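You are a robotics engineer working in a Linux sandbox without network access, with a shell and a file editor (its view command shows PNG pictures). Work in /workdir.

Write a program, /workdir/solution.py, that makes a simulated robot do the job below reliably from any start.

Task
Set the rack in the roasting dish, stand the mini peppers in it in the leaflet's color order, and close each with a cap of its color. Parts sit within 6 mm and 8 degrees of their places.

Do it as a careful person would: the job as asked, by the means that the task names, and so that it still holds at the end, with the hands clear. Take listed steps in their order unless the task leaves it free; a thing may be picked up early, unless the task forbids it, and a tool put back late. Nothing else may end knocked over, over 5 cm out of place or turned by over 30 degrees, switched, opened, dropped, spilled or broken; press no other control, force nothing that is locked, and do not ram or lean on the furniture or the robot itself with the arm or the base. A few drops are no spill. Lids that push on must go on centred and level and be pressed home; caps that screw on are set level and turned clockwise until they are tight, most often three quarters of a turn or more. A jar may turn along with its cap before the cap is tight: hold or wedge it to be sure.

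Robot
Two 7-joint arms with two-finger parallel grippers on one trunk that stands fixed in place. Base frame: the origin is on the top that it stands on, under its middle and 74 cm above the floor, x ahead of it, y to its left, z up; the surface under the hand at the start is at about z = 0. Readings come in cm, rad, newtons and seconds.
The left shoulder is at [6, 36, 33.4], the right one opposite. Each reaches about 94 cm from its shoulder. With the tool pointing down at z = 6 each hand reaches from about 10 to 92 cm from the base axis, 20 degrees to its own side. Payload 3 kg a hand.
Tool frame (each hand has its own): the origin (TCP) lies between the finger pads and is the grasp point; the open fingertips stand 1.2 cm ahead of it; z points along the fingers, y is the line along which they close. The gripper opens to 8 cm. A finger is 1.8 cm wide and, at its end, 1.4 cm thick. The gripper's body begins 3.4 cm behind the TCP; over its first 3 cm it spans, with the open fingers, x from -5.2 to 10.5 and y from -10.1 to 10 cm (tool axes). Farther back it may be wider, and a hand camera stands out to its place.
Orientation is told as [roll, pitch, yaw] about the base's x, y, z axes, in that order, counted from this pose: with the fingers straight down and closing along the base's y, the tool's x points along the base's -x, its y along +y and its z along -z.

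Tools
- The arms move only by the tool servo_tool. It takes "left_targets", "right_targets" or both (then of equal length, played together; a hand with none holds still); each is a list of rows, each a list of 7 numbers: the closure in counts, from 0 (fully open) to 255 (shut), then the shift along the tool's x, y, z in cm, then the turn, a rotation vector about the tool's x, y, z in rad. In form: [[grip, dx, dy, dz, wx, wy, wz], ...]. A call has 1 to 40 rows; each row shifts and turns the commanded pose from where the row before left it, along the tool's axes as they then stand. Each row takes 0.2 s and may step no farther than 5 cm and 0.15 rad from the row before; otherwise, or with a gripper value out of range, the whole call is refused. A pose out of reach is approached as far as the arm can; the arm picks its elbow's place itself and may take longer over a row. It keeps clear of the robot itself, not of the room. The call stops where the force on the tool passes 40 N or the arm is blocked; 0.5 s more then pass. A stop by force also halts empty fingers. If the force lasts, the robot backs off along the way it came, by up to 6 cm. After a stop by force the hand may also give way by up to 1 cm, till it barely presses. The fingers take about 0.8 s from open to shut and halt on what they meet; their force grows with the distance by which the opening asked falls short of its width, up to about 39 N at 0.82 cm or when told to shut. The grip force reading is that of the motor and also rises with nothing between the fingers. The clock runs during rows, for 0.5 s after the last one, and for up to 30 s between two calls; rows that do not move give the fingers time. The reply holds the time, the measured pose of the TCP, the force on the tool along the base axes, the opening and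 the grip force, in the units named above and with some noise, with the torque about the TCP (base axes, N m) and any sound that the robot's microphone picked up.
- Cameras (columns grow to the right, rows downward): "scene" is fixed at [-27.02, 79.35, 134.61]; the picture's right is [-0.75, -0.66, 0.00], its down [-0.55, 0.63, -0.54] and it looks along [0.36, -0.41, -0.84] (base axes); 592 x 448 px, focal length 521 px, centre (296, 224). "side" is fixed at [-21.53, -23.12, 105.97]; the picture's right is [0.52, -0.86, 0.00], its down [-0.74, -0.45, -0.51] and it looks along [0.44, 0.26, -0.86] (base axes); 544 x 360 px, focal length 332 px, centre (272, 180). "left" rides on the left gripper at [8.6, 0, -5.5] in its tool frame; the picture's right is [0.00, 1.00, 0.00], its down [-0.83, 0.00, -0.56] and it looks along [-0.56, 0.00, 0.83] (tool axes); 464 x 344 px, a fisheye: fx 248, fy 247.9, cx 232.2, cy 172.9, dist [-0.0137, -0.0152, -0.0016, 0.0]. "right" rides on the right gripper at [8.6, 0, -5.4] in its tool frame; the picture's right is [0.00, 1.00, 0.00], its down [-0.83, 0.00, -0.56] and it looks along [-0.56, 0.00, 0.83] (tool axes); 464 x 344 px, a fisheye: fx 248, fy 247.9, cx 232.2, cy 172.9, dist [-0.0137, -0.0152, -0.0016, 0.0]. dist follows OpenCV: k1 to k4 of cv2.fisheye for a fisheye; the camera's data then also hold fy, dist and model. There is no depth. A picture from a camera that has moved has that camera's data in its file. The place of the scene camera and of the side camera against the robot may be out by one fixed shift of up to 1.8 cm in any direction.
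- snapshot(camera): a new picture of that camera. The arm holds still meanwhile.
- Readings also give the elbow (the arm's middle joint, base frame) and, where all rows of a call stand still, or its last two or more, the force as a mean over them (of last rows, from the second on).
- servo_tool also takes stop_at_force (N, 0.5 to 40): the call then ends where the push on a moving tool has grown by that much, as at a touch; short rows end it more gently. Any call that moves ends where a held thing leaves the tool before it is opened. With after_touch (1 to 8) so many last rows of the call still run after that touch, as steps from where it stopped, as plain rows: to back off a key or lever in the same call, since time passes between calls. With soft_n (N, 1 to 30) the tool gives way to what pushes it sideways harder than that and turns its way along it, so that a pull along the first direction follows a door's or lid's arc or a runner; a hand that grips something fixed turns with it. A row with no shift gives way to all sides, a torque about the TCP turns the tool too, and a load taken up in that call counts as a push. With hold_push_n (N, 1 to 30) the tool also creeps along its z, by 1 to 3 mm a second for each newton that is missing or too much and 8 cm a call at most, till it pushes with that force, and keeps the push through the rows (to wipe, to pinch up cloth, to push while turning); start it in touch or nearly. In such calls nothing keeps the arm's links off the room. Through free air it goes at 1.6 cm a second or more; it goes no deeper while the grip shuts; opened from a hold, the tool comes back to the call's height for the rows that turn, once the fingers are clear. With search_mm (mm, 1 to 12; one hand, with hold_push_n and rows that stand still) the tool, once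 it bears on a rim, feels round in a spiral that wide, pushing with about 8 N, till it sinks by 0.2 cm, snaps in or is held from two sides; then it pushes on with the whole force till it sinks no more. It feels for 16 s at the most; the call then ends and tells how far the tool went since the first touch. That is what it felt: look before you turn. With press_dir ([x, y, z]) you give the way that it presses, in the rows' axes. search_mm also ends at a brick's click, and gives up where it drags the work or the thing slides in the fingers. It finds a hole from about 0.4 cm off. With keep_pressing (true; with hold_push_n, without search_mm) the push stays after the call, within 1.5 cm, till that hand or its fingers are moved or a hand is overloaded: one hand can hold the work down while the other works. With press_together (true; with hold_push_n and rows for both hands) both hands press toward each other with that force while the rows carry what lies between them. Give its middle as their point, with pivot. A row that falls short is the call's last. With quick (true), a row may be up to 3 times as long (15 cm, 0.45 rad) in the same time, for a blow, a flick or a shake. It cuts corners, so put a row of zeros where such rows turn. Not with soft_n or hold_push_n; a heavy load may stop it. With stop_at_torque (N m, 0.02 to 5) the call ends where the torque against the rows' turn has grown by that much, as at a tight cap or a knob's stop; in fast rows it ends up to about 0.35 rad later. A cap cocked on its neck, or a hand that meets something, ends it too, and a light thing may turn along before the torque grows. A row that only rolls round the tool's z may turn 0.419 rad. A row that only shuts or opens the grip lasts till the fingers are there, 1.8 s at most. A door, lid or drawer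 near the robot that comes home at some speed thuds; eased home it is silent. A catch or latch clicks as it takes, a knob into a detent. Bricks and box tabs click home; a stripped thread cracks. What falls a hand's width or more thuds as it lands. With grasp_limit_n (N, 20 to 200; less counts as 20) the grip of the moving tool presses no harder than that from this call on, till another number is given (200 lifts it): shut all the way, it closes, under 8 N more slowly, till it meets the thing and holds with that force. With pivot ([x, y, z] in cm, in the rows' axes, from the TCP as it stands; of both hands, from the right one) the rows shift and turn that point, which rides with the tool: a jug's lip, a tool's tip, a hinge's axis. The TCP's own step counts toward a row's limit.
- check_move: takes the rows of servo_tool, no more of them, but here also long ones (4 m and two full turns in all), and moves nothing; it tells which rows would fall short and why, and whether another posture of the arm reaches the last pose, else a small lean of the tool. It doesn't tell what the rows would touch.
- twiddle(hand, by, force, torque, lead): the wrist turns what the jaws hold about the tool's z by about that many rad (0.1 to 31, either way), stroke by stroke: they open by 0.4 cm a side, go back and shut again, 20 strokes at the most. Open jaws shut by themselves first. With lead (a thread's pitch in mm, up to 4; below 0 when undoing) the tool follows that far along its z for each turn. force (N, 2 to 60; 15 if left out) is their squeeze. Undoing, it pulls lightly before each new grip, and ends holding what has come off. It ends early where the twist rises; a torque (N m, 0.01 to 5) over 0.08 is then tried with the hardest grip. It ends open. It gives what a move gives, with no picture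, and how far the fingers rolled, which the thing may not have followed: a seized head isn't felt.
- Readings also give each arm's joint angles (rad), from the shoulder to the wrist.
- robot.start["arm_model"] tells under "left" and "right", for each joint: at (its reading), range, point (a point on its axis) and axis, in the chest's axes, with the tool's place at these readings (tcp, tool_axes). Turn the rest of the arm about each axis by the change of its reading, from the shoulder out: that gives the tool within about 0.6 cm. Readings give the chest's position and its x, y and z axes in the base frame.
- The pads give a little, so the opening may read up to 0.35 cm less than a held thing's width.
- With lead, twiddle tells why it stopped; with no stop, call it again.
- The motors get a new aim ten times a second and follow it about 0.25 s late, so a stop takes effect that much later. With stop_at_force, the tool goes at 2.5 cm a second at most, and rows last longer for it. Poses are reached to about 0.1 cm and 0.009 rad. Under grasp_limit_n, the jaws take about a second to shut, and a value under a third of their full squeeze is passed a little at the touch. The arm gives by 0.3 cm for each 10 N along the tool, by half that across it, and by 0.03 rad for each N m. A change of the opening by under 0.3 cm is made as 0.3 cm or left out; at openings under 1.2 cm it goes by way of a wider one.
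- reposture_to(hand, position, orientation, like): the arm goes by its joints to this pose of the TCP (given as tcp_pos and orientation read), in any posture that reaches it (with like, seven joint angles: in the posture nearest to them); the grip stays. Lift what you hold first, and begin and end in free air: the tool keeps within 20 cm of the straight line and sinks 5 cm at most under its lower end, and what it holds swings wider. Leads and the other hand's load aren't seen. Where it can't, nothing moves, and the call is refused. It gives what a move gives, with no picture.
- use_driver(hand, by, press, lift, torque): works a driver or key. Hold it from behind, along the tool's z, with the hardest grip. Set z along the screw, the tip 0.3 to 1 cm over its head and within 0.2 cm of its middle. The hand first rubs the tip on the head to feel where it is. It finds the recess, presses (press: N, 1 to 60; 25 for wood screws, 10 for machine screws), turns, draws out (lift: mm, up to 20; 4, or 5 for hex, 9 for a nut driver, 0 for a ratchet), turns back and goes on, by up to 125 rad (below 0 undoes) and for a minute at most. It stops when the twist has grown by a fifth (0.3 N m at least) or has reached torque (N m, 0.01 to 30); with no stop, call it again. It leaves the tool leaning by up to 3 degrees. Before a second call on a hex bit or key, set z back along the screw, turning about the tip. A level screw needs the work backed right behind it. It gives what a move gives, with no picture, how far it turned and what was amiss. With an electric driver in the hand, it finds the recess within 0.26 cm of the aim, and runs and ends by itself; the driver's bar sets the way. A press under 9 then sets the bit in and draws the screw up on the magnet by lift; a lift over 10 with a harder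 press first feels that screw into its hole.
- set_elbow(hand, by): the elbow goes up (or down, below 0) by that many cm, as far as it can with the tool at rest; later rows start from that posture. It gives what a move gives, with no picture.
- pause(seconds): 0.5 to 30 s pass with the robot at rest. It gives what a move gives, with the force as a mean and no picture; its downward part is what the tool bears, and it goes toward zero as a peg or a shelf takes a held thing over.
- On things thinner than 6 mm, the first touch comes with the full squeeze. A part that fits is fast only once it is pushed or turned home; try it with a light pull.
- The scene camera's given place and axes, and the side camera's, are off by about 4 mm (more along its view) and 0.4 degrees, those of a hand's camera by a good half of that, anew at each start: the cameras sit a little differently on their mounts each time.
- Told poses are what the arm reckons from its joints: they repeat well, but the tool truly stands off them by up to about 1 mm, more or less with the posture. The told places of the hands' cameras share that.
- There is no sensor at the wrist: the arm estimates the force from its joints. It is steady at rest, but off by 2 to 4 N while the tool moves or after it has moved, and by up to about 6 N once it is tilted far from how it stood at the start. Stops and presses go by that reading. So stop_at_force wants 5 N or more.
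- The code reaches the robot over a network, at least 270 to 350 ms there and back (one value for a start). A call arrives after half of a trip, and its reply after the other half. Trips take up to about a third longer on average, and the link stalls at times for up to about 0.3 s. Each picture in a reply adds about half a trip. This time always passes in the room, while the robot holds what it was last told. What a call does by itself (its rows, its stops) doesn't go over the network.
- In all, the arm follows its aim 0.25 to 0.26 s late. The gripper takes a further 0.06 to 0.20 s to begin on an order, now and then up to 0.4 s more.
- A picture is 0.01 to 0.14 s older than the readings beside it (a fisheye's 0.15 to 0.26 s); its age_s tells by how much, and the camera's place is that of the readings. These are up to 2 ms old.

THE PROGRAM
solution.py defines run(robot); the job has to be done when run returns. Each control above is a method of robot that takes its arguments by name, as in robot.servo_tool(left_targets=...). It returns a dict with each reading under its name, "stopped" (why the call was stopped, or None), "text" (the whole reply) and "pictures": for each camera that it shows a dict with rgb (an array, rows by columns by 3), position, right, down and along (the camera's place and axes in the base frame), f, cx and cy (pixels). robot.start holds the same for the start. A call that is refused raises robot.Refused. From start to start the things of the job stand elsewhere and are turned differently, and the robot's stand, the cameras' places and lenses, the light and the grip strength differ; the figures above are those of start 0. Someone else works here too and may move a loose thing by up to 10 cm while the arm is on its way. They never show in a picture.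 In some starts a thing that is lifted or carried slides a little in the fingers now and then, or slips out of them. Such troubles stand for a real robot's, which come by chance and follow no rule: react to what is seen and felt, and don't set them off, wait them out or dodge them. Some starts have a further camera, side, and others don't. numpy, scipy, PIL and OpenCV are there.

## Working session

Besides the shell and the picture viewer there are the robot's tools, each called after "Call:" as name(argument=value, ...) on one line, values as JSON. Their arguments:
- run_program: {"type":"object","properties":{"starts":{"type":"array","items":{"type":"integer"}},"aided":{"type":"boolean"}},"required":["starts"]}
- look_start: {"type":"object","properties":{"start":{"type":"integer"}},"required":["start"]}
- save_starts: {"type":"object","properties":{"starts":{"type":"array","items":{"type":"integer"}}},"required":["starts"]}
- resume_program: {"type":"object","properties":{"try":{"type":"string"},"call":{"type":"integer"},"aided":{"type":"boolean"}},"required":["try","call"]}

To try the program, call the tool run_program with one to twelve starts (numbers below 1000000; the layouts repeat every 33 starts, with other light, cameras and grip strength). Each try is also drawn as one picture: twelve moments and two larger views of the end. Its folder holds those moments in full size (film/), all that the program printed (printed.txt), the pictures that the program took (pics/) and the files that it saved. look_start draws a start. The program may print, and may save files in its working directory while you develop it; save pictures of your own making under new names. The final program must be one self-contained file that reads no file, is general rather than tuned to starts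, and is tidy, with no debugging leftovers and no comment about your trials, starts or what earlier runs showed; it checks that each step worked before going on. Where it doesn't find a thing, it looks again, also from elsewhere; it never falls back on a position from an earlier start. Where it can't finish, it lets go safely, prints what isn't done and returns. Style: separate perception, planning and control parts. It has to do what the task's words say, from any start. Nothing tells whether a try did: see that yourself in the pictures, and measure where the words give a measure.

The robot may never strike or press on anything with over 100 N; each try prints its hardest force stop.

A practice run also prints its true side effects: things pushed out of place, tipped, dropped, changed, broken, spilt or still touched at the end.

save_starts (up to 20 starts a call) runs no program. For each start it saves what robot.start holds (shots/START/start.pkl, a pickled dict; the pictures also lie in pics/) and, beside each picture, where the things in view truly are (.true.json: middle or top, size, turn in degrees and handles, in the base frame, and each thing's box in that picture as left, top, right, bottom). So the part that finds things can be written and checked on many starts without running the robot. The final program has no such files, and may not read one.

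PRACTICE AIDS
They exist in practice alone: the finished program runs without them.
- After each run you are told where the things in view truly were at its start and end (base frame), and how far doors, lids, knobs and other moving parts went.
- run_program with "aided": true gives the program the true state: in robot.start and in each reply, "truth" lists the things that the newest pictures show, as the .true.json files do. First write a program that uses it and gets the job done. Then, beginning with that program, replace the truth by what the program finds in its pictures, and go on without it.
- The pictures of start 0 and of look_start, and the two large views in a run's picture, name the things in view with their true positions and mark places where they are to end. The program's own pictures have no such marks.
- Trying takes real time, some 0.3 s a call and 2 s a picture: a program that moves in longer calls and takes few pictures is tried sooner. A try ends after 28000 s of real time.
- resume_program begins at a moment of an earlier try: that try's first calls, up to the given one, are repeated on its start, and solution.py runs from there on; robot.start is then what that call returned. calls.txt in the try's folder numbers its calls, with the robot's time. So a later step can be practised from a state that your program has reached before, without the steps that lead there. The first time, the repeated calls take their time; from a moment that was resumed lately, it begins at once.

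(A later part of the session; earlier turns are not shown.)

Call:
run_program(starts=[238,243,244,245,246,247,248,249,250,251,252], aided=true)

```text
start 238: the program ran to its end; ended at 785 s after 373 calls; force stops 0; side effects: none; picture: runs/032_start238/film.png
truly, at the start (base frame, cm): cream roasting dish middle [31.6, 22.9, 1.7], turned -92.0 degrees; steel pepper rack middle [27.4, 66.5, 2.5], turned -86.0 degrees; red mini pepper middle [23.9, -13.4, 3.8], turned -57.0 degrees; red pepper cap middle [52.0, 59.6, 2.9], turned -90.0 degrees; yellow mini pepper middle [38.1, -4.6, 3.8], turned 91.0 degrees; yellow pepper cap middle [47.6, 52.2, 2.9], turned 166.0 degrees; green mini pepper middle [45.5, -30.6, 2.3], turned -82.0 degrees; green pepper cap middle [44.0, 75.1, 2.9], turned -10.0 degrees; orange mini pepper middle [14.8, -22.1, 2.3], turned -79.0 degrees; orange pepper cap middle [55.6, 66.4, 2.9], turned -99.0 degrees; orange mini pepper middle [34.7, -15.0, 3.8], turned 10.0 degrees; orange pepper cap middle [57.9, 50.9, 2.1], turned 38.0 degrees; green mini pepper middle [18.9, -4.8, 2.8], turned -17.0 degrees; green pepper cap middle [44.0, 59.6, 2.9], turned 110.0 degrees; yellow mini pepper middle [31.2, -32.6, 3.8], turned 19.0 degrees; yellow pepper cap middle [57.6, 81.2, 2.1], turned -117.0 degrees
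truly, at the end (base frame, cm): cream roasting dish middle [31.6, 22.9, 1.7], turned -92.0 degrees; steel pepper rack middle [31.5, 22.9, 2.9], turned -92.0 degrees; red mini pepper middle [26.8, 11.0, 3.2], turned -54.0 degrees; red pepper cap middle [26.7, 10.9, 7.3], turned -114.0 degrees; yellow mini pepper middle [27.2, 18.9, 3.2], turned 2.0 degrees; yellow pepper cap middle [27.4, 18.7, 7.3], turned 35.0 degrees; green mini pepper middle [35.6, 18.7, 3.2], turned 26.0 degrees; green pepper cap middle [27.4, 26.9, 7.3], turned -102.0 degrees; orange mini pepper middle [35.2, 11.0, 3.2], turned -154.0 degrees; orange pepper cap middle [27.8, 34.8, 7.3], turned -154.0 degrees; orange mini pepper middle [27.6, 34.9, 3.2], turned -37.0 degrees; orange pepper cap middle [35.3, 10.8, 7.3], turned 167.0 degrees; green mini pepper middle [27.3, 27.0, 3.2], turned -31.0 degrees; green pepper cap middle [35.7, 18.6, 7.3], turned 149.0 degrees; yellow mini pepper middle [36.0, 26.7, 3.2], turned -119.0 degrees; yellow pepper cap middle [36.1, 26.8, 7.3], turned 47.0 degrees
#306 Trying again: the fingers closed to 0.0 cm on the red cap.
#373 The job is done.
cpu 89 pics 80 t 784.6 MB 318

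start 243: the program ran to its end; ended at 741 s after 348 calls; force stops 0; side effects: none; picture: runs/032_start243/film.png
truly, at the start (base frame, cm): cream roasting dish middle [31.4, 15.9, 1.7], turned -89.0 degrees; steel pepper rack middle [27.5, 56.1, 2.5], turned -84.0 degrees; red mini pepper middle [17.3, -8.1, 2.8], turned -91.0 degrees; red pepper cap middle [52.9, 53.5, 2.9], turned -91.0 degrees; yellow mini pepper middle [28.4, -8.8, 3.8], turned 6.0 degrees; yellow pepper cap middle [44.8, 46.0, 2.9], turned -51.0 degrees; green mini pepper middle [35.0, -46.1, 2.3], turned -174.0 degrees; green pepper cap middle [45.4, 69.3, 2.9], turned -11.0 degrees; orange mini pepper middle [24.7, -26.5, 3.8], turned -15.0 degrees; orange pepper cap middle [55.4, 62.6, 2.9], turned -92.0 degrees; orange mini pepper middle [37.0, -18.3, 3.8], turned 10.0 degrees; orange pepper cap middle [52.7, 45.8, 2.9], turned 69.0 degrees; green mini pepper middle [16.1, -22.2, 2.8], turned -62.0 degrees; green pepper cap middle [45.0, 53.7, 2.9], turned 109.0 degrees; yellow mini pepper middle [21.4, -36.6, 3.8], turned 21.0 degrees; yellow pepper cap middle [55.9, 75.2, 2.1], turned -56.0 degrees
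truly, at the end (base frame, cm): cream roasting dish middle [31.4, 15.9, 1.7], turned -89.0 degrees; steel pepper rack middle [31.2, 15.8, 2.9], turned -89.0 degrees; red mini pepper middle [27.1, 3.5, 3.2], turned -43.0 degrees; red pepper cap middle [27.2, 3.6, 7.3], turned -60.0 degrees; yellow mini pepper middle [35.5, 19.6, 3.2], turned 67.0 degrees; yellow pepper cap middle [35.6, 19.8, 7.3], turned -60.0 degrees; green mini pepper middle [35.6, 11.8, 3.2], turned 30.0 degrees; green pepper cap middle [26.8, 19.5, 7.3], turned 28.0 degrees; orange mini pepper middle [26.9, 27.5, 3.2], turned -68.0 degrees; orange pepper cap middle [35.8, 3.9, 7.3], turned -156.0 degrees; orange mini pepper middle [35.8, 3.7, 3.2], turned 2.0 degrees; orange pepper cap middle [26.8, 27.5, 7.3], turned -16.0 degrees; green mini pepper middle [26.9, 19.7, 3.2], turned -152.0 degrees; green pepper cap middle [35.6, 11.8, 7.3], turned -9.0 degrees; yellow mini pepper middle [27.2, 12.0, 3.2], turned -143.0 degrees; yellow pepper cap middle [27.1, 11.9, 7.3], turned 134.0 degrees
#348 The job is done.
cpu 81 pics 75 t 740.9 MB 315

start 244: the program ran to its end; ended at 787 s after 371 calls; force stops 0; side effects: none; picture: runs/032_start244/film.png
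truly, at the start (base frame, cm): cream roasting dish middle [27.3, 24.8, 1.7], turned -89.0 degrees; steel pepper rack middle [22.7, 64.0, 2.5], turned -87.0 degrees; red mini pepper middle [15.9, -2.3, 3.8], turned 20.0 degrees; red pepper cap middle [46.9, 59.6, 2.9], turned -90.0 degrees; yellow mini pepper middle [24.0, -3.9, 3.8], turned 164.0 degrees; yellow pepper cap middle [38.2, 50.7, 2.9], turned 123.0 degrees; green mini pepper middle [39.5, -34.9, 2.3], turned -96.0 degrees; green pepper cap middle [38.1, 81.4, 2.1], turned 122.0 degrees; orange mini pepper middle [20.1, -21.5, 3.8], turned -15.0 degrees; orange pepper cap middle [46.9, 69.2, 2.9], turned 21.0 degrees; orange mini pepper middle [40.7, -11.1, 2.3], turned -91.0 degrees; orange pepper cap middle [52.6, 50.8, 2.3], turned -23.0 degrees; green mini pepper middle [11.0, -15.6, 2.8], turned -159.0 degrees; green pepper cap middle [39.0, 59.6, 2.9], turned 110.0 degrees; yellow mini pepper middle [20.1, -29.5, 3.8], turned 60.0 degrees; yellow pepper cap middle [52.6, 79.1, 2.3], turned -76.0 degrees
truly, at the end (base frame, cm): cream roasting dish middle [27.3, 24.8, 1.7], turned -89.0 degrees; steel pepper rack middle [27.2, 24.7, 2.9], turned -90.0 degrees; red mini pepper middle [31.2, 36.9, 3.2], turned 70.0 degrees; red pepper cap middle [31.2, 36.9, 7.3], turned 157.0 degrees; yellow mini pepper middle [23.1, 20.8, 3.2], turned 167.0 degrees; yellow pepper cap middle [31.5, 28.8, 7.3], turned 73.0 degrees; green mini pepper middle [31.3, 20.9, 3.2], turned 51.0 degrees; green pepper cap middle [22.7, 28.9, 7.3], turned -168.0 degrees; orange mini pepper middle [23.0, 36.8, 3.2], turned -133.0 degrees; orange pepper cap middle [22.9, 36.7, 7.3], turned -57.0 degrees; orange mini pepper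 middle [31.4, 12.8, 3.2], turned -129.0 degrees; orange pepper cap middle [31.4, 12.8, 7.3], turned 127.0 degrees; green mini pepper middle [22.9, 28.9, 3.2], turned 159.0 degrees; green pepper cap middle [31.5, 20.8, 7.3], turned -12.0 degrees; yellow mini pepper middle [31.4, 28.8, 3.2], turned -13.0 degrees; yellow pepper cap middle [23.0, 20.8, 7.3], turned 32.0 degrees
#184 Trying again: the orange pepper slipped out of the fingers.
#371 The job is done.
cpu 74 pics 78 t 787.1 MB 307

start 245: the program ran to its end; ended at 739 s after 339 calls; force stops 0; side effects: none; picture: runs/032_start245/film.png
truly, at the start (base frame, cm): cream roasting dish middle [32.8, 18.1, 1.7], turned -90.0 degrees; steel pepper rack middle [27.4, 61.2, 2.5], turned -92.0 degrees; red mini pepper middle [21.9, -17.6, 3.8], turned 92.0 degrees; red pepper cap middle [52.0, 54.6, 2.9], turned -90.0 degrees; yellow mini pepper middle [29.8, -10.5, 3.8], turned -176.0 degrees; yellow pepper cap middle [44.0, 46.9, 2.9], turned -50.0 degrees; green mini pepper middle [44.3, -34.8, 2.3], turned -92.0 degrees; green pepper cap middle [44.0, 70.1, 2.9], turned -10.0 degrees; orange mini pepper middle [17.8, -24.6, 2.8], turned 178.0 degrees; orange pepper cap middle [52.0, 62.4, 2.9], turned 30.0 degrees; orange mini pepper middle [33.3, -18.5, 3.8], turned 10.0 degrees; orange pepper cap middle [57.6, 45.6, 2.3], turned -20.0 degrees; green mini pepper middle [14.8, -13.7, 2.8], turned 94.0 degrees; green pepper cap middle [44.0, 54.6, 2.9], turned 110.0 degrees; yellow mini pepper middle [27.5, -36.4, 3.8], turned -169.0 degrees; yellow pepper cap middle [54.8, 76.3, 2.1], turned 75.0 degrees
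truly, at the end (base frame, cm): cream roasting dish middle [32.8, 18.1, 1.7], turned -90.0 degrees; steel pepper rack middle [32.7, 18.0, 2.9], turned -90.0 degrees; red mini pepper middle [28.3, 5.9, 3.2], turned 102.0 degrees; red pepper cap middle [28.5, 5.9, 7.3], turned 145.0 degrees; yellow mini pepper middle [37.0, 22.0, 3.2], turned -165.0 degrees; yellow pepper cap middle [28.5, 13.9, 7.3], turned -145.0 degrees; green mini pepper middle [28.2, 22.0, 3.2], turned 14.0 degrees; green pepper cap middle [28.3, 21.9, 7.3], turned -89.0 degrees; orange mini pepper middle [37.0, 6.0, 3.2], turned -105.0 degrees; orange pepper cap middle [28.3, 30.0, 7.3], turned 76.0 degrees; orange mini pepper middle [28.4, 30.1, 3.2], turned -18.0 degrees; orange pepper cap middle [37.1, 5.9, 7.3], turned -122.0 degrees; green mini pepper middle [36.9, 14.1, 3.2], turned 99.0 degrees; green pepper cap middle [36.9, 14.1, 7.3], turned 56.0 degrees; yellow mini pepper middle [28.6, 13.9, 3.2], turned -121.0 degrees; yellow pepper cap middle [37.2, 21.9, 7.3], turned -68.0 degrees
#139 Trying again: the fingers closed to 0.0 cm on the red pepper.
#339 The job is done.
cpu 76 pics 77 t 738.3 MB 304

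start 246: the program ran to its end; ended at 726 s after 352 calls; force stops 0; side effects: none; picture: runs/032_start246/film.png
truly, at the start (base frame, cm): cream roasting dish middle [32.5, 18.9, 1.7], turned -87.0 degrees; steel pepper rack middle [27.2, 62.4, 2.5], turned -89.0 degrees; red mini pepper middle [24.7, -18.5, 3.8], turned -90.0 degrees; red pepper cap middle [56.5, 50.8, 2.9], turned 0.0 degrees; yellow mini pepper middle [35.7, -10.0, 3.8], turned -12.0 degrees; yellow pepper cap middle [46.1, 46.6, 2.9], turned -50.0 degrees; green mini pepper middle [43.0, -34.4, 2.3], turned -87.0 degrees; green pepper cap middle [44.8, 73.8, 2.9], turned -167.0 degrees; orange mini pepper middle [23.2, -10.0, 3.8], turned 89.0 degrees; orange pepper cap middle [58.0, 61.4, 2.9], turned 113.0 degrees; orange mini pepper middle [36.8, -17.9, 3.8], turned 58.0 degrees; orange pepper cap middle [54.7, 44.1, 2.9], turned 93.0 degrees; green mini pepper middle [15.6, -11.1, 2.8], turned 80.0 degrees; green pepper cap middle [46.2, 54.3, 2.9], turned 110.0 degrees; yellow mini pepper middle [23.4, -34.9, 3.8], turned 52.0 degrees; yellow pepper cap middle [57.3, 72.3, 2.9], turned -91.0 degrees
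truly, at the end (base frame, cm): cream roasting dish middle [32.5, 18.9, 1.7], turned -87.0 degrees; steel pepper rack middle [32.4, 18.8, 2.9], turned -87.0 degrees; red mini pepper middle [36.1, 31.1, 3.2], turned -87.0 degrees; red pepper cap middle [36.0, 31.3, 7.3], turned -61.0 degrees; yellow mini pepper middle [36.7, 23.2, 3.2], turned 21.0 degrees; yellow pepper cap middle [36.7, 23.1, 7.3], turned -114.0 degrees; green mini pepper middle [27.7, 22.8, 3.2], turned 89.0 degrees; green pepper cap middle [27.8, 22.7, 7.3], turned 56.0 degrees; orange mini pepper middle [27.7, 30.9, 3.2], turned 112.0 degrees; orange pepper cap middle [27.5, 30.8, 7.3], turned -45.0 degrees; orange mini pepper middle [37.1, 7.2, 3.2], turned 90.0 degrees; orange pepper cap middle [37.1, 7.3, 7.3], turned -32.0 degrees; green mini pepper middle [36.7, 15.2, 3.2], turned -4.0 degrees; green pepper cap middle [36.8, 15.2, 7.3], turned 35.0 degrees; yellow mini pepper middle [28.1, 14.7, 3.2], turned -59.0 degrees; yellow pepper cap middle [28.3, 14.7, 7.3], turned 17.0 degrees
#127 Trying again: a finger touched something on its way to the yellow pepper.
#234 Trying again: the red cap slipped out of the fingers.
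#352 The job is done.
cpu 78 pics 76 t 725.5 MB 316

start 247: the program ran to its end; ended at 686 s after 332 calls; force stops 0; side effects: none; picture: runs/032_start247/film.png
truly, at the start (base frame, cm): cream roasting dish middle [26.9, 24.4, 1.7], turned -87.0 degrees; steel pepper rack middle [23.1, 63.6, 2.5], turned -92.0 degrees; red mini pepper middle [10.2, -3.9, 2.8], turned 137.0 degrees; red pepper cap middle [50.2, 60.3, 2.9], turned -4.0 degrees; yellow mini pepper middle [29.3, -1.2, 3.8], turned -14.0 degrees; yellow pepper cap middle [41.0, 52.9, 2.9], turned -48.0 degrees; green mini pepper middle [29.4, -32.4, 3.8], turned 69.0 degrees; green pepper cap middle [40.3, 76.2, 2.9], turned -8.0 degrees; orange mini pepper middle [9.9, -18.5, 2.8], turned -81.0 degrees; orange pepper cap middle [51.1, 69.0, 2.9], turned -100.0 degrees; orange mini pepper middle [33.4, -9.8, 3.8], turned 87.0 degrees; orange pepper cap middle [48.9, 53.2, 2.9], turned 72.0 degrees; green mini pepper middle [20.2, -4.7, 3.8], turned 36.0 degrees; green pepper cap middle [40.8, 60.7, 2.9], turned 112.0 degrees; yellow mini pepper middle [20.5, -28.7, 3.8], turned 61.0 degrees; yellow pepper cap middle [49.8, 79.2, 2.9], turned -132.0 degrees
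truly, at the end (base frame, cm): cream roasting dish middle [26.9, 24.4, 1.7], turned -87.0 degrees; steel pepper rack middle [27.0, 24.4, 2.9], turned -87.0 degrees; red mini pepper middle [23.0, 12.4, 3.2], turned 125.0 degrees; red pepper cap middle [30.6, 36.5, 7.3], turned -178.0 degrees; yellow mini pepper middle [31.0, 28.6, 3.2], turned 58.0 degrees; yellow pepper cap middle [22.7, 20.3, 7.3], turned -120.0 degrees; green mini pepper middle [31.3, 20.4, 3.2], turned 7.0 degrees; green pepper cap middle [22.2, 28.4, 7.3], turned -87.0 degrees; orange mini pepper middle [31.7, 12.5, 3.2], turned -138.0 degrees; orange pepper cap middle [22.0, 36.4, 7.3], turned 160.0 degrees; orange mini pepper middle [22.1, 36.3, 3.2], turned 80.0 degrees; orange pepper cap middle [31.6, 12.7, 7.3], turned -52.0 degrees; green mini pepper middle [22.4, 28.4, 3.2], turned -56.0 degrees; green pepper cap middle [31.3, 20.5, 7.3], turned 35.0 degrees; yellow mini pepper middle [22.9, 20.3, 3.2], turned -65.0 degrees; yellow pepper cap middle [31.0, 28.6, 7.3], turned 157.0 degrees
#332 The job is done.
cpu 72 pics 71 t 685.9 MB 300

start 248: the program ran to its end; ended at 884 s after 406 calls; force stops 0; side effects: none; picture: runs/032_start248/film.png
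truly, at the start (base frame, cm): cream roasting dish middle [26.3, 19.6, 1.7], turned -94.0 degrees; steel pepper rack middle [23.0, 60.3, 2.5], turned -93.0 degrees; red mini pepper middle [66.6, -25.8, 2.3], turned 155.0 degrees; red pepper cap middle [46.9, 54.6, 2.9], turned -90.0 degrees; yellow mini pepper middle [32.4, -12.6, 3.8], turned -84.0 degrees; yellow pepper cap middle [39.0, 46.9, 2.9], turned -50.0 degrees; green mini pepper middle [31.4, -39.4, 3.8], turned 56.0 degrees; green pepper cap middle [38.5, 76.4, 2.1], turned -148.0 degrees; orange mini pepper middle [29.2, -16.6, 3.3], turned -102.0 degrees; orange pepper cap middle [46.9, 62.4, 2.9], turned 30.0 degrees; orange mini pepper middle [33.2, -21.1, 3.8], turned -44.0 degrees; orange pepper cap middle [52.8, 46.8, 2.1], turned 109.0 degrees; green mini pepper middle [18.8, -10.1, 3.8], turned 49.0 degrees; green pepper cap middle [39.0, 54.6, 2.9], turned 110.0 degrees; yellow mini pepper middle [19.6, -36.1, 3.8], turned 52.0 degrees; yellow pepper cap middle [48.3, 76.0, 2.4], turned -131.0 degrees
truly, at the end (base frame, cm): cream roasting dish middle [26.3, 19.6, 1.7], turned -94.0 degrees; steel pepper rack middle [26.1, 19.6, 2.9], turned -94.0 degrees; red mini pepper middle [21.3, 8.0, 3.2], turned 11.0 degrees; red pepper cap middle [31.3, 31.1, 7.3], turned 144.0 degrees; yellow mini pepper middle [30.8, 23.3, 3.2], turned 36.0 degrees; yellow pepper cap middle [21.5, 15.8, 7.3], turned -157.0 degrees; green mini pepper middle [22.3, 23.7, 3.2], turned 30.0 degrees; green pepper cap middle [30.3, 15.2, 7.3], turned 76.0 degrees; orange mini pepper middle [29.4, 7.4, 3.2], turned -140.0 degrees; orange pepper cap middle [29.5, 7.3, 7.3], turned -85.0 degrees; orange mini pepper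 middle [22.6, 31.7, 3.2], turned -59.0 degrees; orange pepper cap middle [22.4, 31.8, 7.3], turned -32.0 degrees; green mini pepper middle [30.3, 15.4, 3.2], turned 32.0 degrees; green pepper cap middle [22.3, 23.7, 7.3], turned 21.0 degrees; yellow mini pepper middle [21.6, 15.7, 3.2], turned -47.0 degrees; yellow pepper cap middle [30.8, 23.2, 7.3], turned -41.0 degrees
#209 Trying again: no pepper can be brought to its place.
#214 Trying again: the red pepper can't be taken as it lies.
#217 Trying again: the left arm found no free way.
#406 The job is done.
cpu 113 pics 90 t 883.8 MB 328

start 249: the program ran to its end; ended at 697 s after 336 calls; force stops 0; side effects: none; picture: runs/032_start249/film.png
truly, at the start (base frame, cm): cream roasting dish middle [31.4, 18.1, 1.7], turned -93.0 degrees; steel pepper rack middle [27.7, 60.1, 2.5], turned -92.0 degrees; red mini pepper middle [24.7, -18.5, 3.8], turned -90.0 degrees; red pepper cap middle [54.6, 57.0, 2.9], turned -88.0 degrees; yellow mini pepper middle [44.7, -11.8, 2.3], turned -97.0 degrees; yellow pepper cap middle [47.0, 48.9, 2.9], turned -48.0 degrees; green mini pepper middle [44.7, -33.8, 2.3], turned 85.0 degrees; green pepper cap middle [46.1, 72.2, 2.9], turned -8.0 degrees; orange mini pepper middle [23.4, -26.2, 3.8], turned -77.0 degrees; orange pepper cap middle [54.3, 64.7, 2.9], turned 32.0 degrees; orange mini pepper middle [33.3, -18.5, 3.8], turned 10.0 degrees; orange pepper cap middle [57.1, 47.0, 2.9], turned -51.0 degrees; green mini pepper middle [14.9, -12.2, 2.8], turned 169.0 degrees; green pepper cap middle [46.7, 56.6, 2.9], turned 112.0 degrees; yellow mini pepper middle [24.0, -37.0, 3.8], turned 117.0 degrees; yellow pepper cap middle [55.1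, 76.1, 2.9], turned 53.0 degrees
truly, at the end (base frame, cm): cream roasting dish middle [31.4, 18.1, 1.7], turned -93.0 degrees; steel pepper rack middle [31.4, 18.0, 2.9], turned -93.0 degrees; red mini pepper middle [36.3, 29.9, 3.2], turned -55.0 degrees; red pepper cap middle [26.5, 6.3, 7.3], turned 134.0 degrees; yellow mini pepper middle [35.8, 22.0, 3.2], turned 102.0 degrees; yellow pepper cap middle [35.7, 21.9, 7.3], turned -70.0 degrees; green mini pepper middle [27.3, 22.4, 3.2], turned 121.0 degrees; green pepper cap middle [35.3, 13.9, 7.3], turned -90.0 degrees; orange mini pepper middle [35.0, 5.9, 3.2], turned -32.0 degrees; orange pepper cap middle [27.4, 30.1, 7.3], turned -123.0 degrees; orange mini pepper middle [27.6, 30.1, 3.2], turned -66.0 degrees; orange pepper cap middle [35.1, 5.9, 7.3], turned -137.0 degrees; green mini pepper middle [35.4, 14.0, 3.2], turned 166.0 degrees; green pepper cap middle [27.3, 22.4, 7.3], turned 31.0 degrees; yellow mini pepper middle [26.9, 14.0, 3.2], turned 111.0 degrees; yellow pepper cap middle [26.8, 14.0, 7.3], turned -96.0 degrees
#336 The job is done.
cpu 77 pics 74 t 696.6 MB 321

start 250: the program ran to its end; ended at 853 s after 403 calls; force stops 0; side effects: none; picture: runs/032_start250/film.png
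truly, at the start (base frame, cm): cream roasting dish middle [30.6, 7.1, 1.7], turned -95.0 degrees; steel pepper rack middle [28.0, 50.4, 2.5], turned -91.0 degrees; red mini pepper middle [17.7, -42.5, 2.8], turned -170.0 degrees; red pepper cap middle [51.6, 46.0, 2.9], turned -91.0 degrees; yellow mini pepper middle [36.9, -19.4, 3.8], turned -35.0 degrees; yellow pepper cap middle [43.6, 38.3, 2.9], turned -51.0 degrees; green mini pepper middle [25.5, -39.0, 3.8], turned -5.0 degrees; green pepper cap middle [43.4, 67.6, 2.3], turned 80.0 degrees; orange mini pepper middle [14.9, -24.2, 2.8], turned 75.0 degrees; orange pepper cap middle [57.5, 54.7, 2.3], turned 170.0 degrees; orange mini pepper middle [30.8, -51.5, 2.8], turned 139.0 degrees; orange pepper cap middle [54.8, 36.9, 2.9], turned 47.0 degrees; green mini pepper middle [24.2, -26.3, 3.8], turned -13.0 degrees; green pepper cap middle [43.7, 46.1, 2.9], turned 109.0 degrees; yellow mini pepper middle [13.8, -52.4, 2.3], turned 113.0 degrees; yellow pepper cap middle [57.9, 64.2, 2.1], turned 66.0 degrees
truly, at the end (base frame, cm): cream roasting dish middle [30.6, 7.1, 1.7], turned -95.0 degrees; steel pepper rack middle [30.6, 7.3, 2.9], turned -95.0 degrees; red mini pepper middle [25.2, -4.3, 3.2], turned -66.0 degrees; red pepper cap middle [25.1, -4.4, 7.3], turned 113.0 degrees; yellow mini pepper middle [25.8, 3.6, 3.2], turned -4.0 degrees; yellow pepper cap middle [25.8, 3.6, 7.3], turned 175.0 degrees; green mini pepper middle [34.4, 2.8, 3.2], turned 115.0 degrees; green pepper cap middle [34.3, 2.8, 7.3], turned -65.0 degrees; orange mini pepper middle [33.8, -5.3, 3.2], turned 141.0 degrees; orange pepper cap middle [33.8, -5.3, 7.3], turned 9.0 degrees; orange mini pepper middle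 [27.2, 19.4, 3.2], turned 174.0 degrees; orange pepper cap middle [27.0, 19.4, 7.3], turned 78.0 degrees; green mini pepper middle [26.6, 11.4, 3.2], turned -141.0 degrees; green pepper cap middle [26.5, 11.5, 7.3], turned 63.0 degrees; yellow mini pepper middle [35.1, 10.9, 3.2], turned 45.0 degrees; yellow pepper cap middle [35.2, 10.9, 7.3], turned -49.0 degrees
#49 Trying again: the fingers closed to 0.0 cm on the steel rack.
#338 Trying again: a finger touched something on its way to the yellow cap.
#403 The job is done.
cpu 102 pics 88 t 852.4 MB 318

start 251: the program ran to its end; ended at 788 s after 367 calls; force stops 0; side effects: none; picture: runs/032_start251/film.png
truly, at the start (base frame, cm): cream roasting dish middle [27.2, 23.4, 1.7], turned -89.0 degrees; steel pepper rack middle [23.0, 64.9, 2.5], turned -93.0 degrees; red mini pepper middle [19.7, -13.4, 3.8], turned -88.0 degrees; red pepper cap middle [47.0, 59.6, 2.9], turned -90.0 degrees; yellow mini pepper middle [30.0, -9.8, 3.8], turned -117.0 degrees; yellow pepper cap middle [39.0, 51.9, 2.9], turned -50.0 degrees; green mini pepper middle [40.4, -28.1, 2.3], turned 105.0 degrees; green pepper cap middle [39.0, 77.5, 2.9], turned 112.0 degrees; orange mini pepper middle [12.6, -12.8, 2.8], turned 10.0 degrees; orange pepper cap middle [52.7, 67.3, 2.3], turned 95.0 degrees; orange mini pepper middle [32.9, -19.5, 3.8], turned -91.0 degrees; orange pepper cap middle [47.0, 51.9, 2.9], turned 70.0 degrees; green mini pepper middle [16.8, -3.5, 3.8], turned -31.0 degrees; green pepper cap middle [39.0, 59.6, 2.9], turned 110.0 degrees; yellow mini pepper middle [20.8, -40.7, 2.3], turned 8.0 degrees; yellow pepper cap middle [52.6, 77.2, 2.3], turned -16.0 degrees
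truly, at the end (base frame, cm): cream roasting dish middle [27.2, 23.4, 1.7], turned -89.0 degrees; steel pepper rack middle [27.1, 23.3, 2.9], turned -88.0 degrees; red mini pepper middle [23.1, 11.4, 3.2], turned -61.0 degrees; red pepper cap middle [23.1, 11.5, 7.3], turned -149.0 degrees; yellow mini pepper middle [23.0, 19.2, 3.2], turned -109.0 degrees; yellow pepper cap middle [31.4, 27.5, 7.3], turned -106.0 degrees; green mini pepper middle [31.6, 19.5, 3.2], turned 136.0 degrees; green pepper cap middle [31.5, 19.5, 7.3], turned -20.0 degrees; orange mini pepper middle [22.5, 35.4, 3.2], turned -41.0 degrees; orange pepper cap middle [22.3, 35.4, 7.3], turned -108.0 degrees; orange mini pepper middle [31.9, 11.4, 3.2], turned 40.0 degrees; orange pepper cap middle [31.8, 11.5, 7.3], turned 71.0 degrees; green mini pepper middle [22.7, 27.3, 3.2], turned -158.0 degrees; green pepper cap middle [22.6, 27.4, 7.3], turned -29.0 degrees; yellow mini pepper middle [31.5, 27.4, 3.2], turned -65.0 degrees; yellow pepper cap middle [22.9, 19.4, 7.3], turned 143.0 degrees
#367 The job is done.
cpu 89 pics 78 t 788.3 MB 315

start 252: the program ran to its end; ended at 686 s after 324 calls; force stops 0; side effects: none; picture: runs/032_start252/film.png
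truly, at the start (base frame, cm): cream roasting dish middle [30.6, 17.0, 1.7], turned -94.0 degrees; steel pepper rack middle [28.9, 57.1, 2.5], turned -89.0 degrees; red mini pepper middle [16.4, -22.9, 2.8], turned 77.0 degrees; red pepper cap middle [51.9, 54.6, 2.9], turned -90.0 degrees; yellow mini pepper middle [36.6, -10.6, 3.8], turned -11.0 degrees; yellow pepper cap middle [44.0, 46.9, 2.9], turned -50.0 degrees; green mini pepper middle [33.7, -37.5, 3.8], turned 93.0 degrees; green pepper cap middle [44.8, 73.5, 2.9], turned 11.0 degrees; orange mini pepper middle [14.9, -15.3, 2.8], turned 99.0 degrees; orange pepper cap middle [57.8, 61.0, 2.1], turned 6.0 degrees; orange mini pepper middle [33.3, -18.5, 3.8], turned 10.0 degrees; orange pepper cap middle [51.9, 46.9, 2.9], turned 70.0 degrees; green mini pepper middle [24.7, -19.2, 3.8], turned -4.0 degrees; green pepper cap middle [44.0, 54.6, 2.9], turned 110.0 degrees; yellow mini pepper middle [20.1, -36.5, 3.8], turned -131.0 degrees; yellow pepper cap middle [57.7, 73.7, 2.3], turned -62.0 degrees
truly, at the end (base frame, cm): cream roasting dish middle [30.6, 17.0, 1.7], turned -94.0 degrees; steel pepper rack middle [30.5, 17.1, 2.9], turned -94.0 degrees; red mini pepper middle [35.8, 28.9, 3.2], turned 43.0 degrees; red pepper cap middle [35.8, 28.8, 7.3], turned -59.0 degrees; yellow mini pepper middle [35.1, 20.6, 3.2], turned -53.0 degrees; yellow pepper cap middle [26.1, 13.4, 7.3], turned -122.0 degrees; green mini pepper middle [26.4, 21.4, 3.2], turned 89.0 degrees; green pepper cap middle [26.3, 21.4, 7.3], turned -88.0 degrees; orange mini pepper middle [27.2, 29.5, 3.2], turned 24.0 degrees; orange pepper cap middle [27.0, 29.4, 7.3], turned 179.0 degrees; orange mini pepper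 middle [33.9, 4.7, 3.2], turned 42.0 degrees; orange pepper cap middle [33.8, 4.7, 7.3], turned 17.0 degrees; green mini pepper middle [34.4, 12.6, 3.2], turned -77.0 degrees; green pepper cap middle [34.4, 12.6, 7.3], turned 38.0 degrees; yellow mini pepper middle [26.0, 13.4, 3.2], turned -141.0 degrees; yellow pepper cap middle [35.1, 20.7, 7.3], turned 153.0 degrees
#324 The job is done.
cpu 70 pics 71 t 685.9 MB 313
```

```bash
cd /workdir/dev && export OMP_NUM_THREADS=1 && python3 judge.py $(ls ../runs | grep ^032); cat judge.py
```

```text
032_start238 rack [ 0.  -0.1] -0.0 | n 7 7 pepper/rack 0.09/0.31 /dish 0.15/0.38 | cap/pepper 0.14/0.28 /rack 0.18/0.48 /dish 0.21/0.41 z [3.2, 7.3] tilt 0 dish err [0.17 0.03]
032_start243 rack [ 0.1 -0.2] -0.0 | n 7 7 pepper/rack 0.22/0.36 /dish 0.31/0.40 | cap/pepper 0.14/0.22 /rack 0.20/0.25 /dish 0.26/0.38 z [3.2, 7.3] tilt 0 dish err [ 0.14 -0.22]
032_start244 rack [ 0.1 -0.1] -0.2 | n 7 7 pepper/rack 0.22/0.28 /dish 0.17/0.34 | cap/pepper 0.10/0.22 /rack 0.15/0.29 /dish 0.15/0.32 z [3.2, 7.3] tilt 0 dish err [ 0.12 -0.19]
032_start245 rack [ 0.1 -0.1] -0.4 | n 7 7 pepper/rack 0.14/0.27 /dish 0.20/0.32 | cap/pepper 0.14/0.22 /rack 0.19/0.25 /dish 0.20/0.29 z [3.2, 7.3] tilt 0 dish err [ 0.11 -0.02]
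032_start246 rack [ 0.09 -0.11] -0.5 | n 7 7 pepper/rack 0.27/0.34 /dish 0.32/0.35 | cap/pepper 0.14/0.22 /rack 0.22/0.35 /dish 0.19/0.37 z [3.2, 7.3] tilt 0 dish err [-0.12 -0.09]
032_start247 rack [0.  0.1] -0.0 | n 7 7 pepper/rack 0.16/0.29 /dish 0.15/0.22 | cap/pepper 0.17/0.22 /rack 0.20/0.38 /dish 0.12/0.30 z [3.2, 7.3] tilt 0 dish err [-0.08 -0.15]
032_start248 rack [ 0.01 -0.2 ] 0.2 | n 7 7 pepper/rack 0.20/0.31 /dish 0.20/0.34 | cap/pepper 0.14/0.22 /rack 0.21/0.28 /dish 0.22/0.47 z [3.2, 7.3] tilt 0 dish err [ 0.11 -0.05]
032_start249 rack [0.1 0. ] 0.1 | n 7 7 pepper/rack 0.19/0.22 /dish 0.15/0.30 | cap/pepper 0.12/0.20 /rack 0.22/0.24 /dish 0.18/0.32 z [3.2, 7.3] tilt 0 dish err [ 0.05 -0.1 ]
032_start250 rack [-0.2  -0.02] -0.2 | n 7 7 pepper/rack 0.21/0.29 /dish 0.16/0.25 | cap/pepper 0.10/0.20 /rack 0.23/0.40 /dish 0.23/0.29 z [3.2, 7.3] tilt 0 dish err [ 0.01 -0.18]
032_start251 rack [ 0.1 -0.1] 0.3 | n 7 7 pepper/rack 0.19/0.22 /dish 0.11/0.17 | cap/pepper 0.14/0.22 /rack 0.21/0.31 /dish 0.13/0.35 z [3.2, 7.3] tilt 0 dish err [-0.11 -0.1 ]
032_start252 rack [-0.09 -0.11] 0.2 | n 7 7 pepper/rack 0.17/0.22 /dish 0.21/0.26 | cap/pepper 0.10/0.22 /rack 0.17/0.22 /dish 0.19/0.32 z [3.2, 7.3] tilt 0 dish err [ 0.02 -0.16]
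"""errors at the end of aided runs, from the truth in the last pictures"""
import sys;sys.path.insert(0,'/workdir/dev')
from ov import *
np.set_printoptions(precision=2,suppress=True,linewidth=200)
def judge(run):
    D=getlog(run);T=None
    for t,h,r in D['log'][::-1][:4]:
        if r.get('truth') and (T is None or len(r['truth'])>len(T)): T=r['truth']
    if not T: return print(run,'no truth')
    d=worldat(D,len(D['log']));g=lambda n:[t for t in T if n in t['name']]
    def P(t,ref):
        y=np.radians(t['yaw']);e=(S.yaw_of(ref)-y+np.pi/2)%np.pi-np.pi/2
        return S.flat_pose(*t['centre'][:2],y+np.clip(e,-0.0087,0.0087))
    dish,rack=P(g('dish')[0],d['dish']),P(g('rack')[0],d['rack'])
    def miss(F,ts): return np.array([np.linalg.norm(S.to_local(F,t['centre'])[:2]-S.HOLES,axis=1).min() for t in ts])
    pe,ca=g('mini'),g('cap');rel=np.array([min(np.linalg.norm(np.subtract(c['centre'],p['centre'])[:2]) for p in pe) for c in ca])
    f=lambda a:'%.2f/%.2f'%(np.median(a),a.max()) if len(a) else '-'
    print(run,'rack',S.to_local(dish,rack[:3,3])[:2],'%.1f'%np.degrees(S.yaw_of(np.linalg.inv(dish)@rack)),'| n',len(pe),len(ca),'pepper/rack',f(miss(rack,pe)),'/dish',f(miss(dish,pe)),'| cap/pepper',f(rel[rel<3]),'/rack',f(miss(rack,ca)),'/dish',f(miss(dish,ca)),
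      'z',sorted({t['centre'][2] for t in pe+ca}),'tilt',max(t['tilt'] for t in pe+ca),'dish err',S.to_local(dish,d['dish'][:3,3])[:2])
if __name__=='__main__':
    for r in sys.argv[1:]: judge(r.replace('runs/',''))
```

View /workdir/runs/032_start248/film.png

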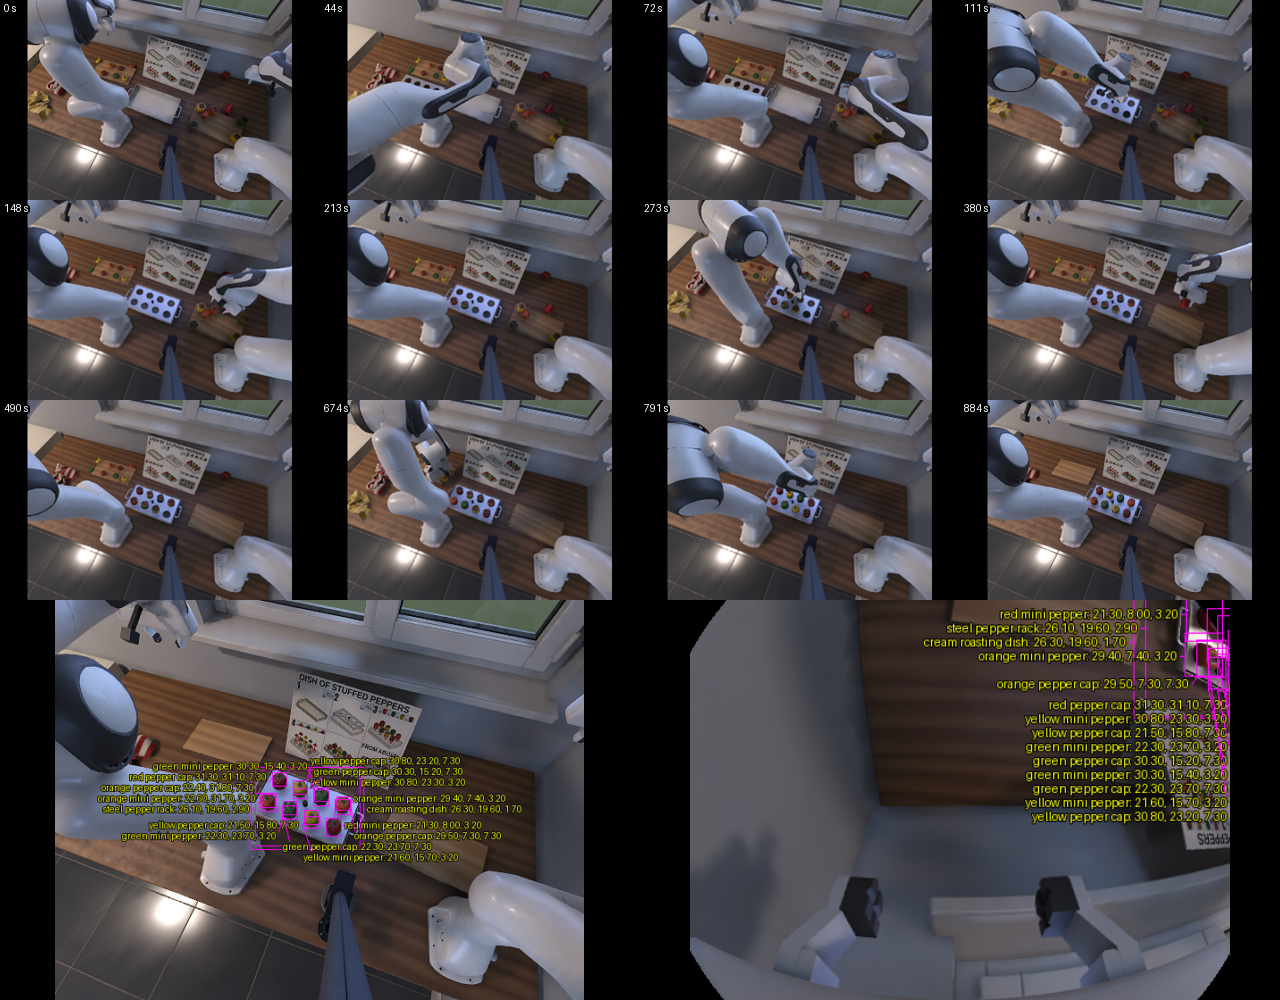

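```bash
cd /workdir
cat src/00_head.py src/70_control.py
```

```text
"""Dish of stuffed peppers: rack into the dish, peppers into the rack, caps onto the peppers.

The file has four parts: perception (hand-camera pictures to poses), planning (postures, grasps
and collision-free paths), control (moves and grips that are checked) and the job itself.
Lengths are in cm and angles in rad, in the base frame unless a comment says otherwise.
"""
from contextlib import suppress
from dataclasses import dataclass, field, replace
from functools import lru_cache, partial
from operator import itemgetter

import cv2
import numpy as np
from scipy.linalg import block_diag
from scipy.ndimage import gaussian_filter1d, map_coordinates
from scipy.sparse.csgraph import dijkstra
from scipy.spatial.transform import Rotation

HANDS = ("left", "right")
UP = np.array([0.0, 0.0, 1.0])
TOOL_DOWN = np.diag([-1.0, 1.0, -1.0])


class StepFailed(Exception):
    """A step did not work out; the job looks again and goes on from what it sees."""


class NoWay(StepFailed):
    """An arm can't get to a posture."""


def other_hand(hand):
    return HANDS[1 - HANDS.index(hand)]


# ----------------------------------------------------------------------------------------------
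# Geometry
# ----------------------------------------------------------------------------------------------

def unit(v):
    return v / (np.linalg.norm(v, axis=-1, keepdims=True) + 1e-12)


def dot(a, b):
    return np.sum(a * b, axis=-1)


def turn(axis, angle):
    """Rotation matrices about one unit axis, for any array of angles."""
    x, y, z = axis
    cross = np.array([[0.0, -z, y], [z, 0.0, -x], [-y, x, 0.0]])
    angle = np.asarray(angle, float)[..., None, None]
    return np.eye(3) + np.sin(angle) * cross + (1 - np.cos(angle)) * (cross @ cross)


def pose(position=(0, 0, 0), rotation=np.eye(3)):
    """Homogeneous transforms from positions and rotation matrices (broadcast together)."""
    position, rotation = np.asarray(position, float), np.asarray(rotation, float)
    out = np.zeros(np.broadcast_shapes(position.shape[:-1], rotation.shape[:-2]) + (4, 4))
    out[..., :3, :3], out[..., :3, 3], out[..., 3, 3] = rotation, position, 1.0
    return out


def flat_pose(x, y, yaw, z=0.0):
    return pose(np.stack(np.broadcast_arrays(x, y, z), -1), turn(UP, yaw))


def axis_pose(position, axis):
    """A pose with its z along the axis and, unless that is upright, its y level."""
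    axis = unit(np.asarray(axis, float))
    heading = turn(UP, np.arctan2(axis[1], axis[0]))
    return pose(position, heading @ turn((0, 1, 0), np.arccos(np.clip(axis[2], -1, 1))))


def nudged(T, change):
    """The pose shifted by change[:3] and turned about its own origin by change[3:]."""
    change = np.asarray(change, float)
    return pose(T[:3, 3] + change[..., :3], Rotation.from_rotvec(change[..., 3:]).as_matrix() @ T[:3, :3])


def raised(T, height):
    out = np.array(T)
    out[..., 2, 3] += height
    return out


def apply(T, points):
    return np.asarray(points, float) @ np.swapaxes(T[..., :3, :3], -1, -2) + T[..., None, :3, 3]


def to_local(T, points):
    return (np.asarray(points, float) - T[:3, 3]) @ T[:3, :3]


def within(T, half, points):
    return np.all(np.abs(to_local(T, points)[..., :2]) < half, -1)


def yaw_of(T):
    return np.arctan2(T[1, 0], T[0, 0])


def tilt_of(T):
    return np.arccos(np.clip(T[2, 2], -1, 1))


def angle_about(axis, start, end):
    """The turn about the axis that takes one direction closest to another."""
    return np.arctan2(dot(np.cross(start, end), axis), dot(start, end) - dot(start, axis) * dot(end, axis))


def grid(*axes):
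    return np.stack(np.meshgrid(*axes, indexing="ij"), -1).reshape(-1, len(axes)).astype(float)


def circle(count):
    angles = np.arange(count) * 2 * np.pi / count
    return np.stack([np.cos(angles), np.sin(angles), np.zeros(count)], -1)


# ----------------------------------------------------------------------------------------------
# Control
# ----------------------------------------------------------------------------------------------

FULL_GAP, SHUT = 8.0, 255


class Control:
    """Moves the arms and the fingers, and checks that they went where they were sent."""

    def __init__(self, robot):
        self.robot = robot
        self.arms = {hand: Arm(robot.start, hand) for hand in HANDS}
        self.state = robot.start
        self.closure = dict.fromkeys(HANDS, 0)

    def tool(self, hand):
        rotation = Rotation.from_euler("xyz", self.state[f"{hand}_orientation"]).as_matrix() @ TOOL_DOWN
        return pose(self.state[f"{hand}_tcp_pos"], rotation)

    def postures(self):
        return {hand: np.array(self.state[f"{hand}_joint angles"], float) for hand in HANDS}

    def gap(self, hand):
        return self.state[f"{hand}_finger_gap"]

    def stopped_by(self, *reasons):
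        return any(reason in (self.state.get("stopped") or "") for reason in reasons)

    def lost_hold(self):
        return self.stopped_by("left the tool")

    def bumped(self):
        return self.stopped_by("passed its limit", "was blocked")

    def picture(self, hand):
        return self.robot.snapshot(camera=hand)["pictures"][hand]

    def servo(self, hand, rows, **options):
        self.state = self.robot.servo_tool(**{f"{hand}_targets": [[float(v) for v in row] for row in rows]}, **options)

    def rows_to(self, hand, goal, step):
        now = self.tool(hand)
        shift = goal[:3, 3] - now[:3, 3]
        spin = Rotation.from_matrix(now[:3, :3].T @ goal[:3, :3]).as_rotvec()
        count = int(np.clip(np.ceil(max(np.linalg.norm(shift) / step, np.linalg.norm(spin) / 0.1)), 1, 38))
        frames = now[:3, :3] @ Rotation.from_rotvec(np.outer(np.arange(count) / count, spin)).as_matrix()
        return [[self.closure[hand], *(shift / count) @ frame, *spin / count] for frame in frames]

    def slide(self, hand, goal):
        """Move the tool in a straight line through free air."""
        self.servo(hand, self.rows_to(hand, goal, 1.5))

    def lower(self, hand, goal, touch):
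        """Move the tool down to the goal, stopping at a touch. Gives how far above it it ended."""
        self.servo(hand, self.rows_to(hand, goal, 0.4), stop_at_force=touch)
        return self.tool(hand)[2, 3] - goal[2, 3]

    def repose(self, hand, q):
        """Go to the posture by the joints. Returns False if the robot refuses that."""
        goal = self.arms[hand].forward(q)[0]
        orientation = Rotation.from_matrix(goal[:3, :3] @ TOOL_DOWN).as_euler("xyz")
        try:
            self.state = self.robot.reposture_to(hand=hand, position=goal[:3, 3].tolist(),
                                                 orientation=orientation.tolist(), like=q.tolist())
        except self.robot.Refused:
            return False
        return True

    def open(self, hand, gap=FULL_GAP):
        closure = round(SHUT * (1 - gap / FULL_GAP))
        if closure != self.closure[hand]:
            self.closure[hand] = closure
            self.servo(hand, [[closure, 0, 0, 0, 0, 0, 0]])

    def close(self, hand, force):
        self.closure[hand] = SHUT
        self.servo(hand, [[SHUT, 0, 0, 0, 0, 0, 0]], grasp_limit_n=force)
        return self.gap(hand)
```

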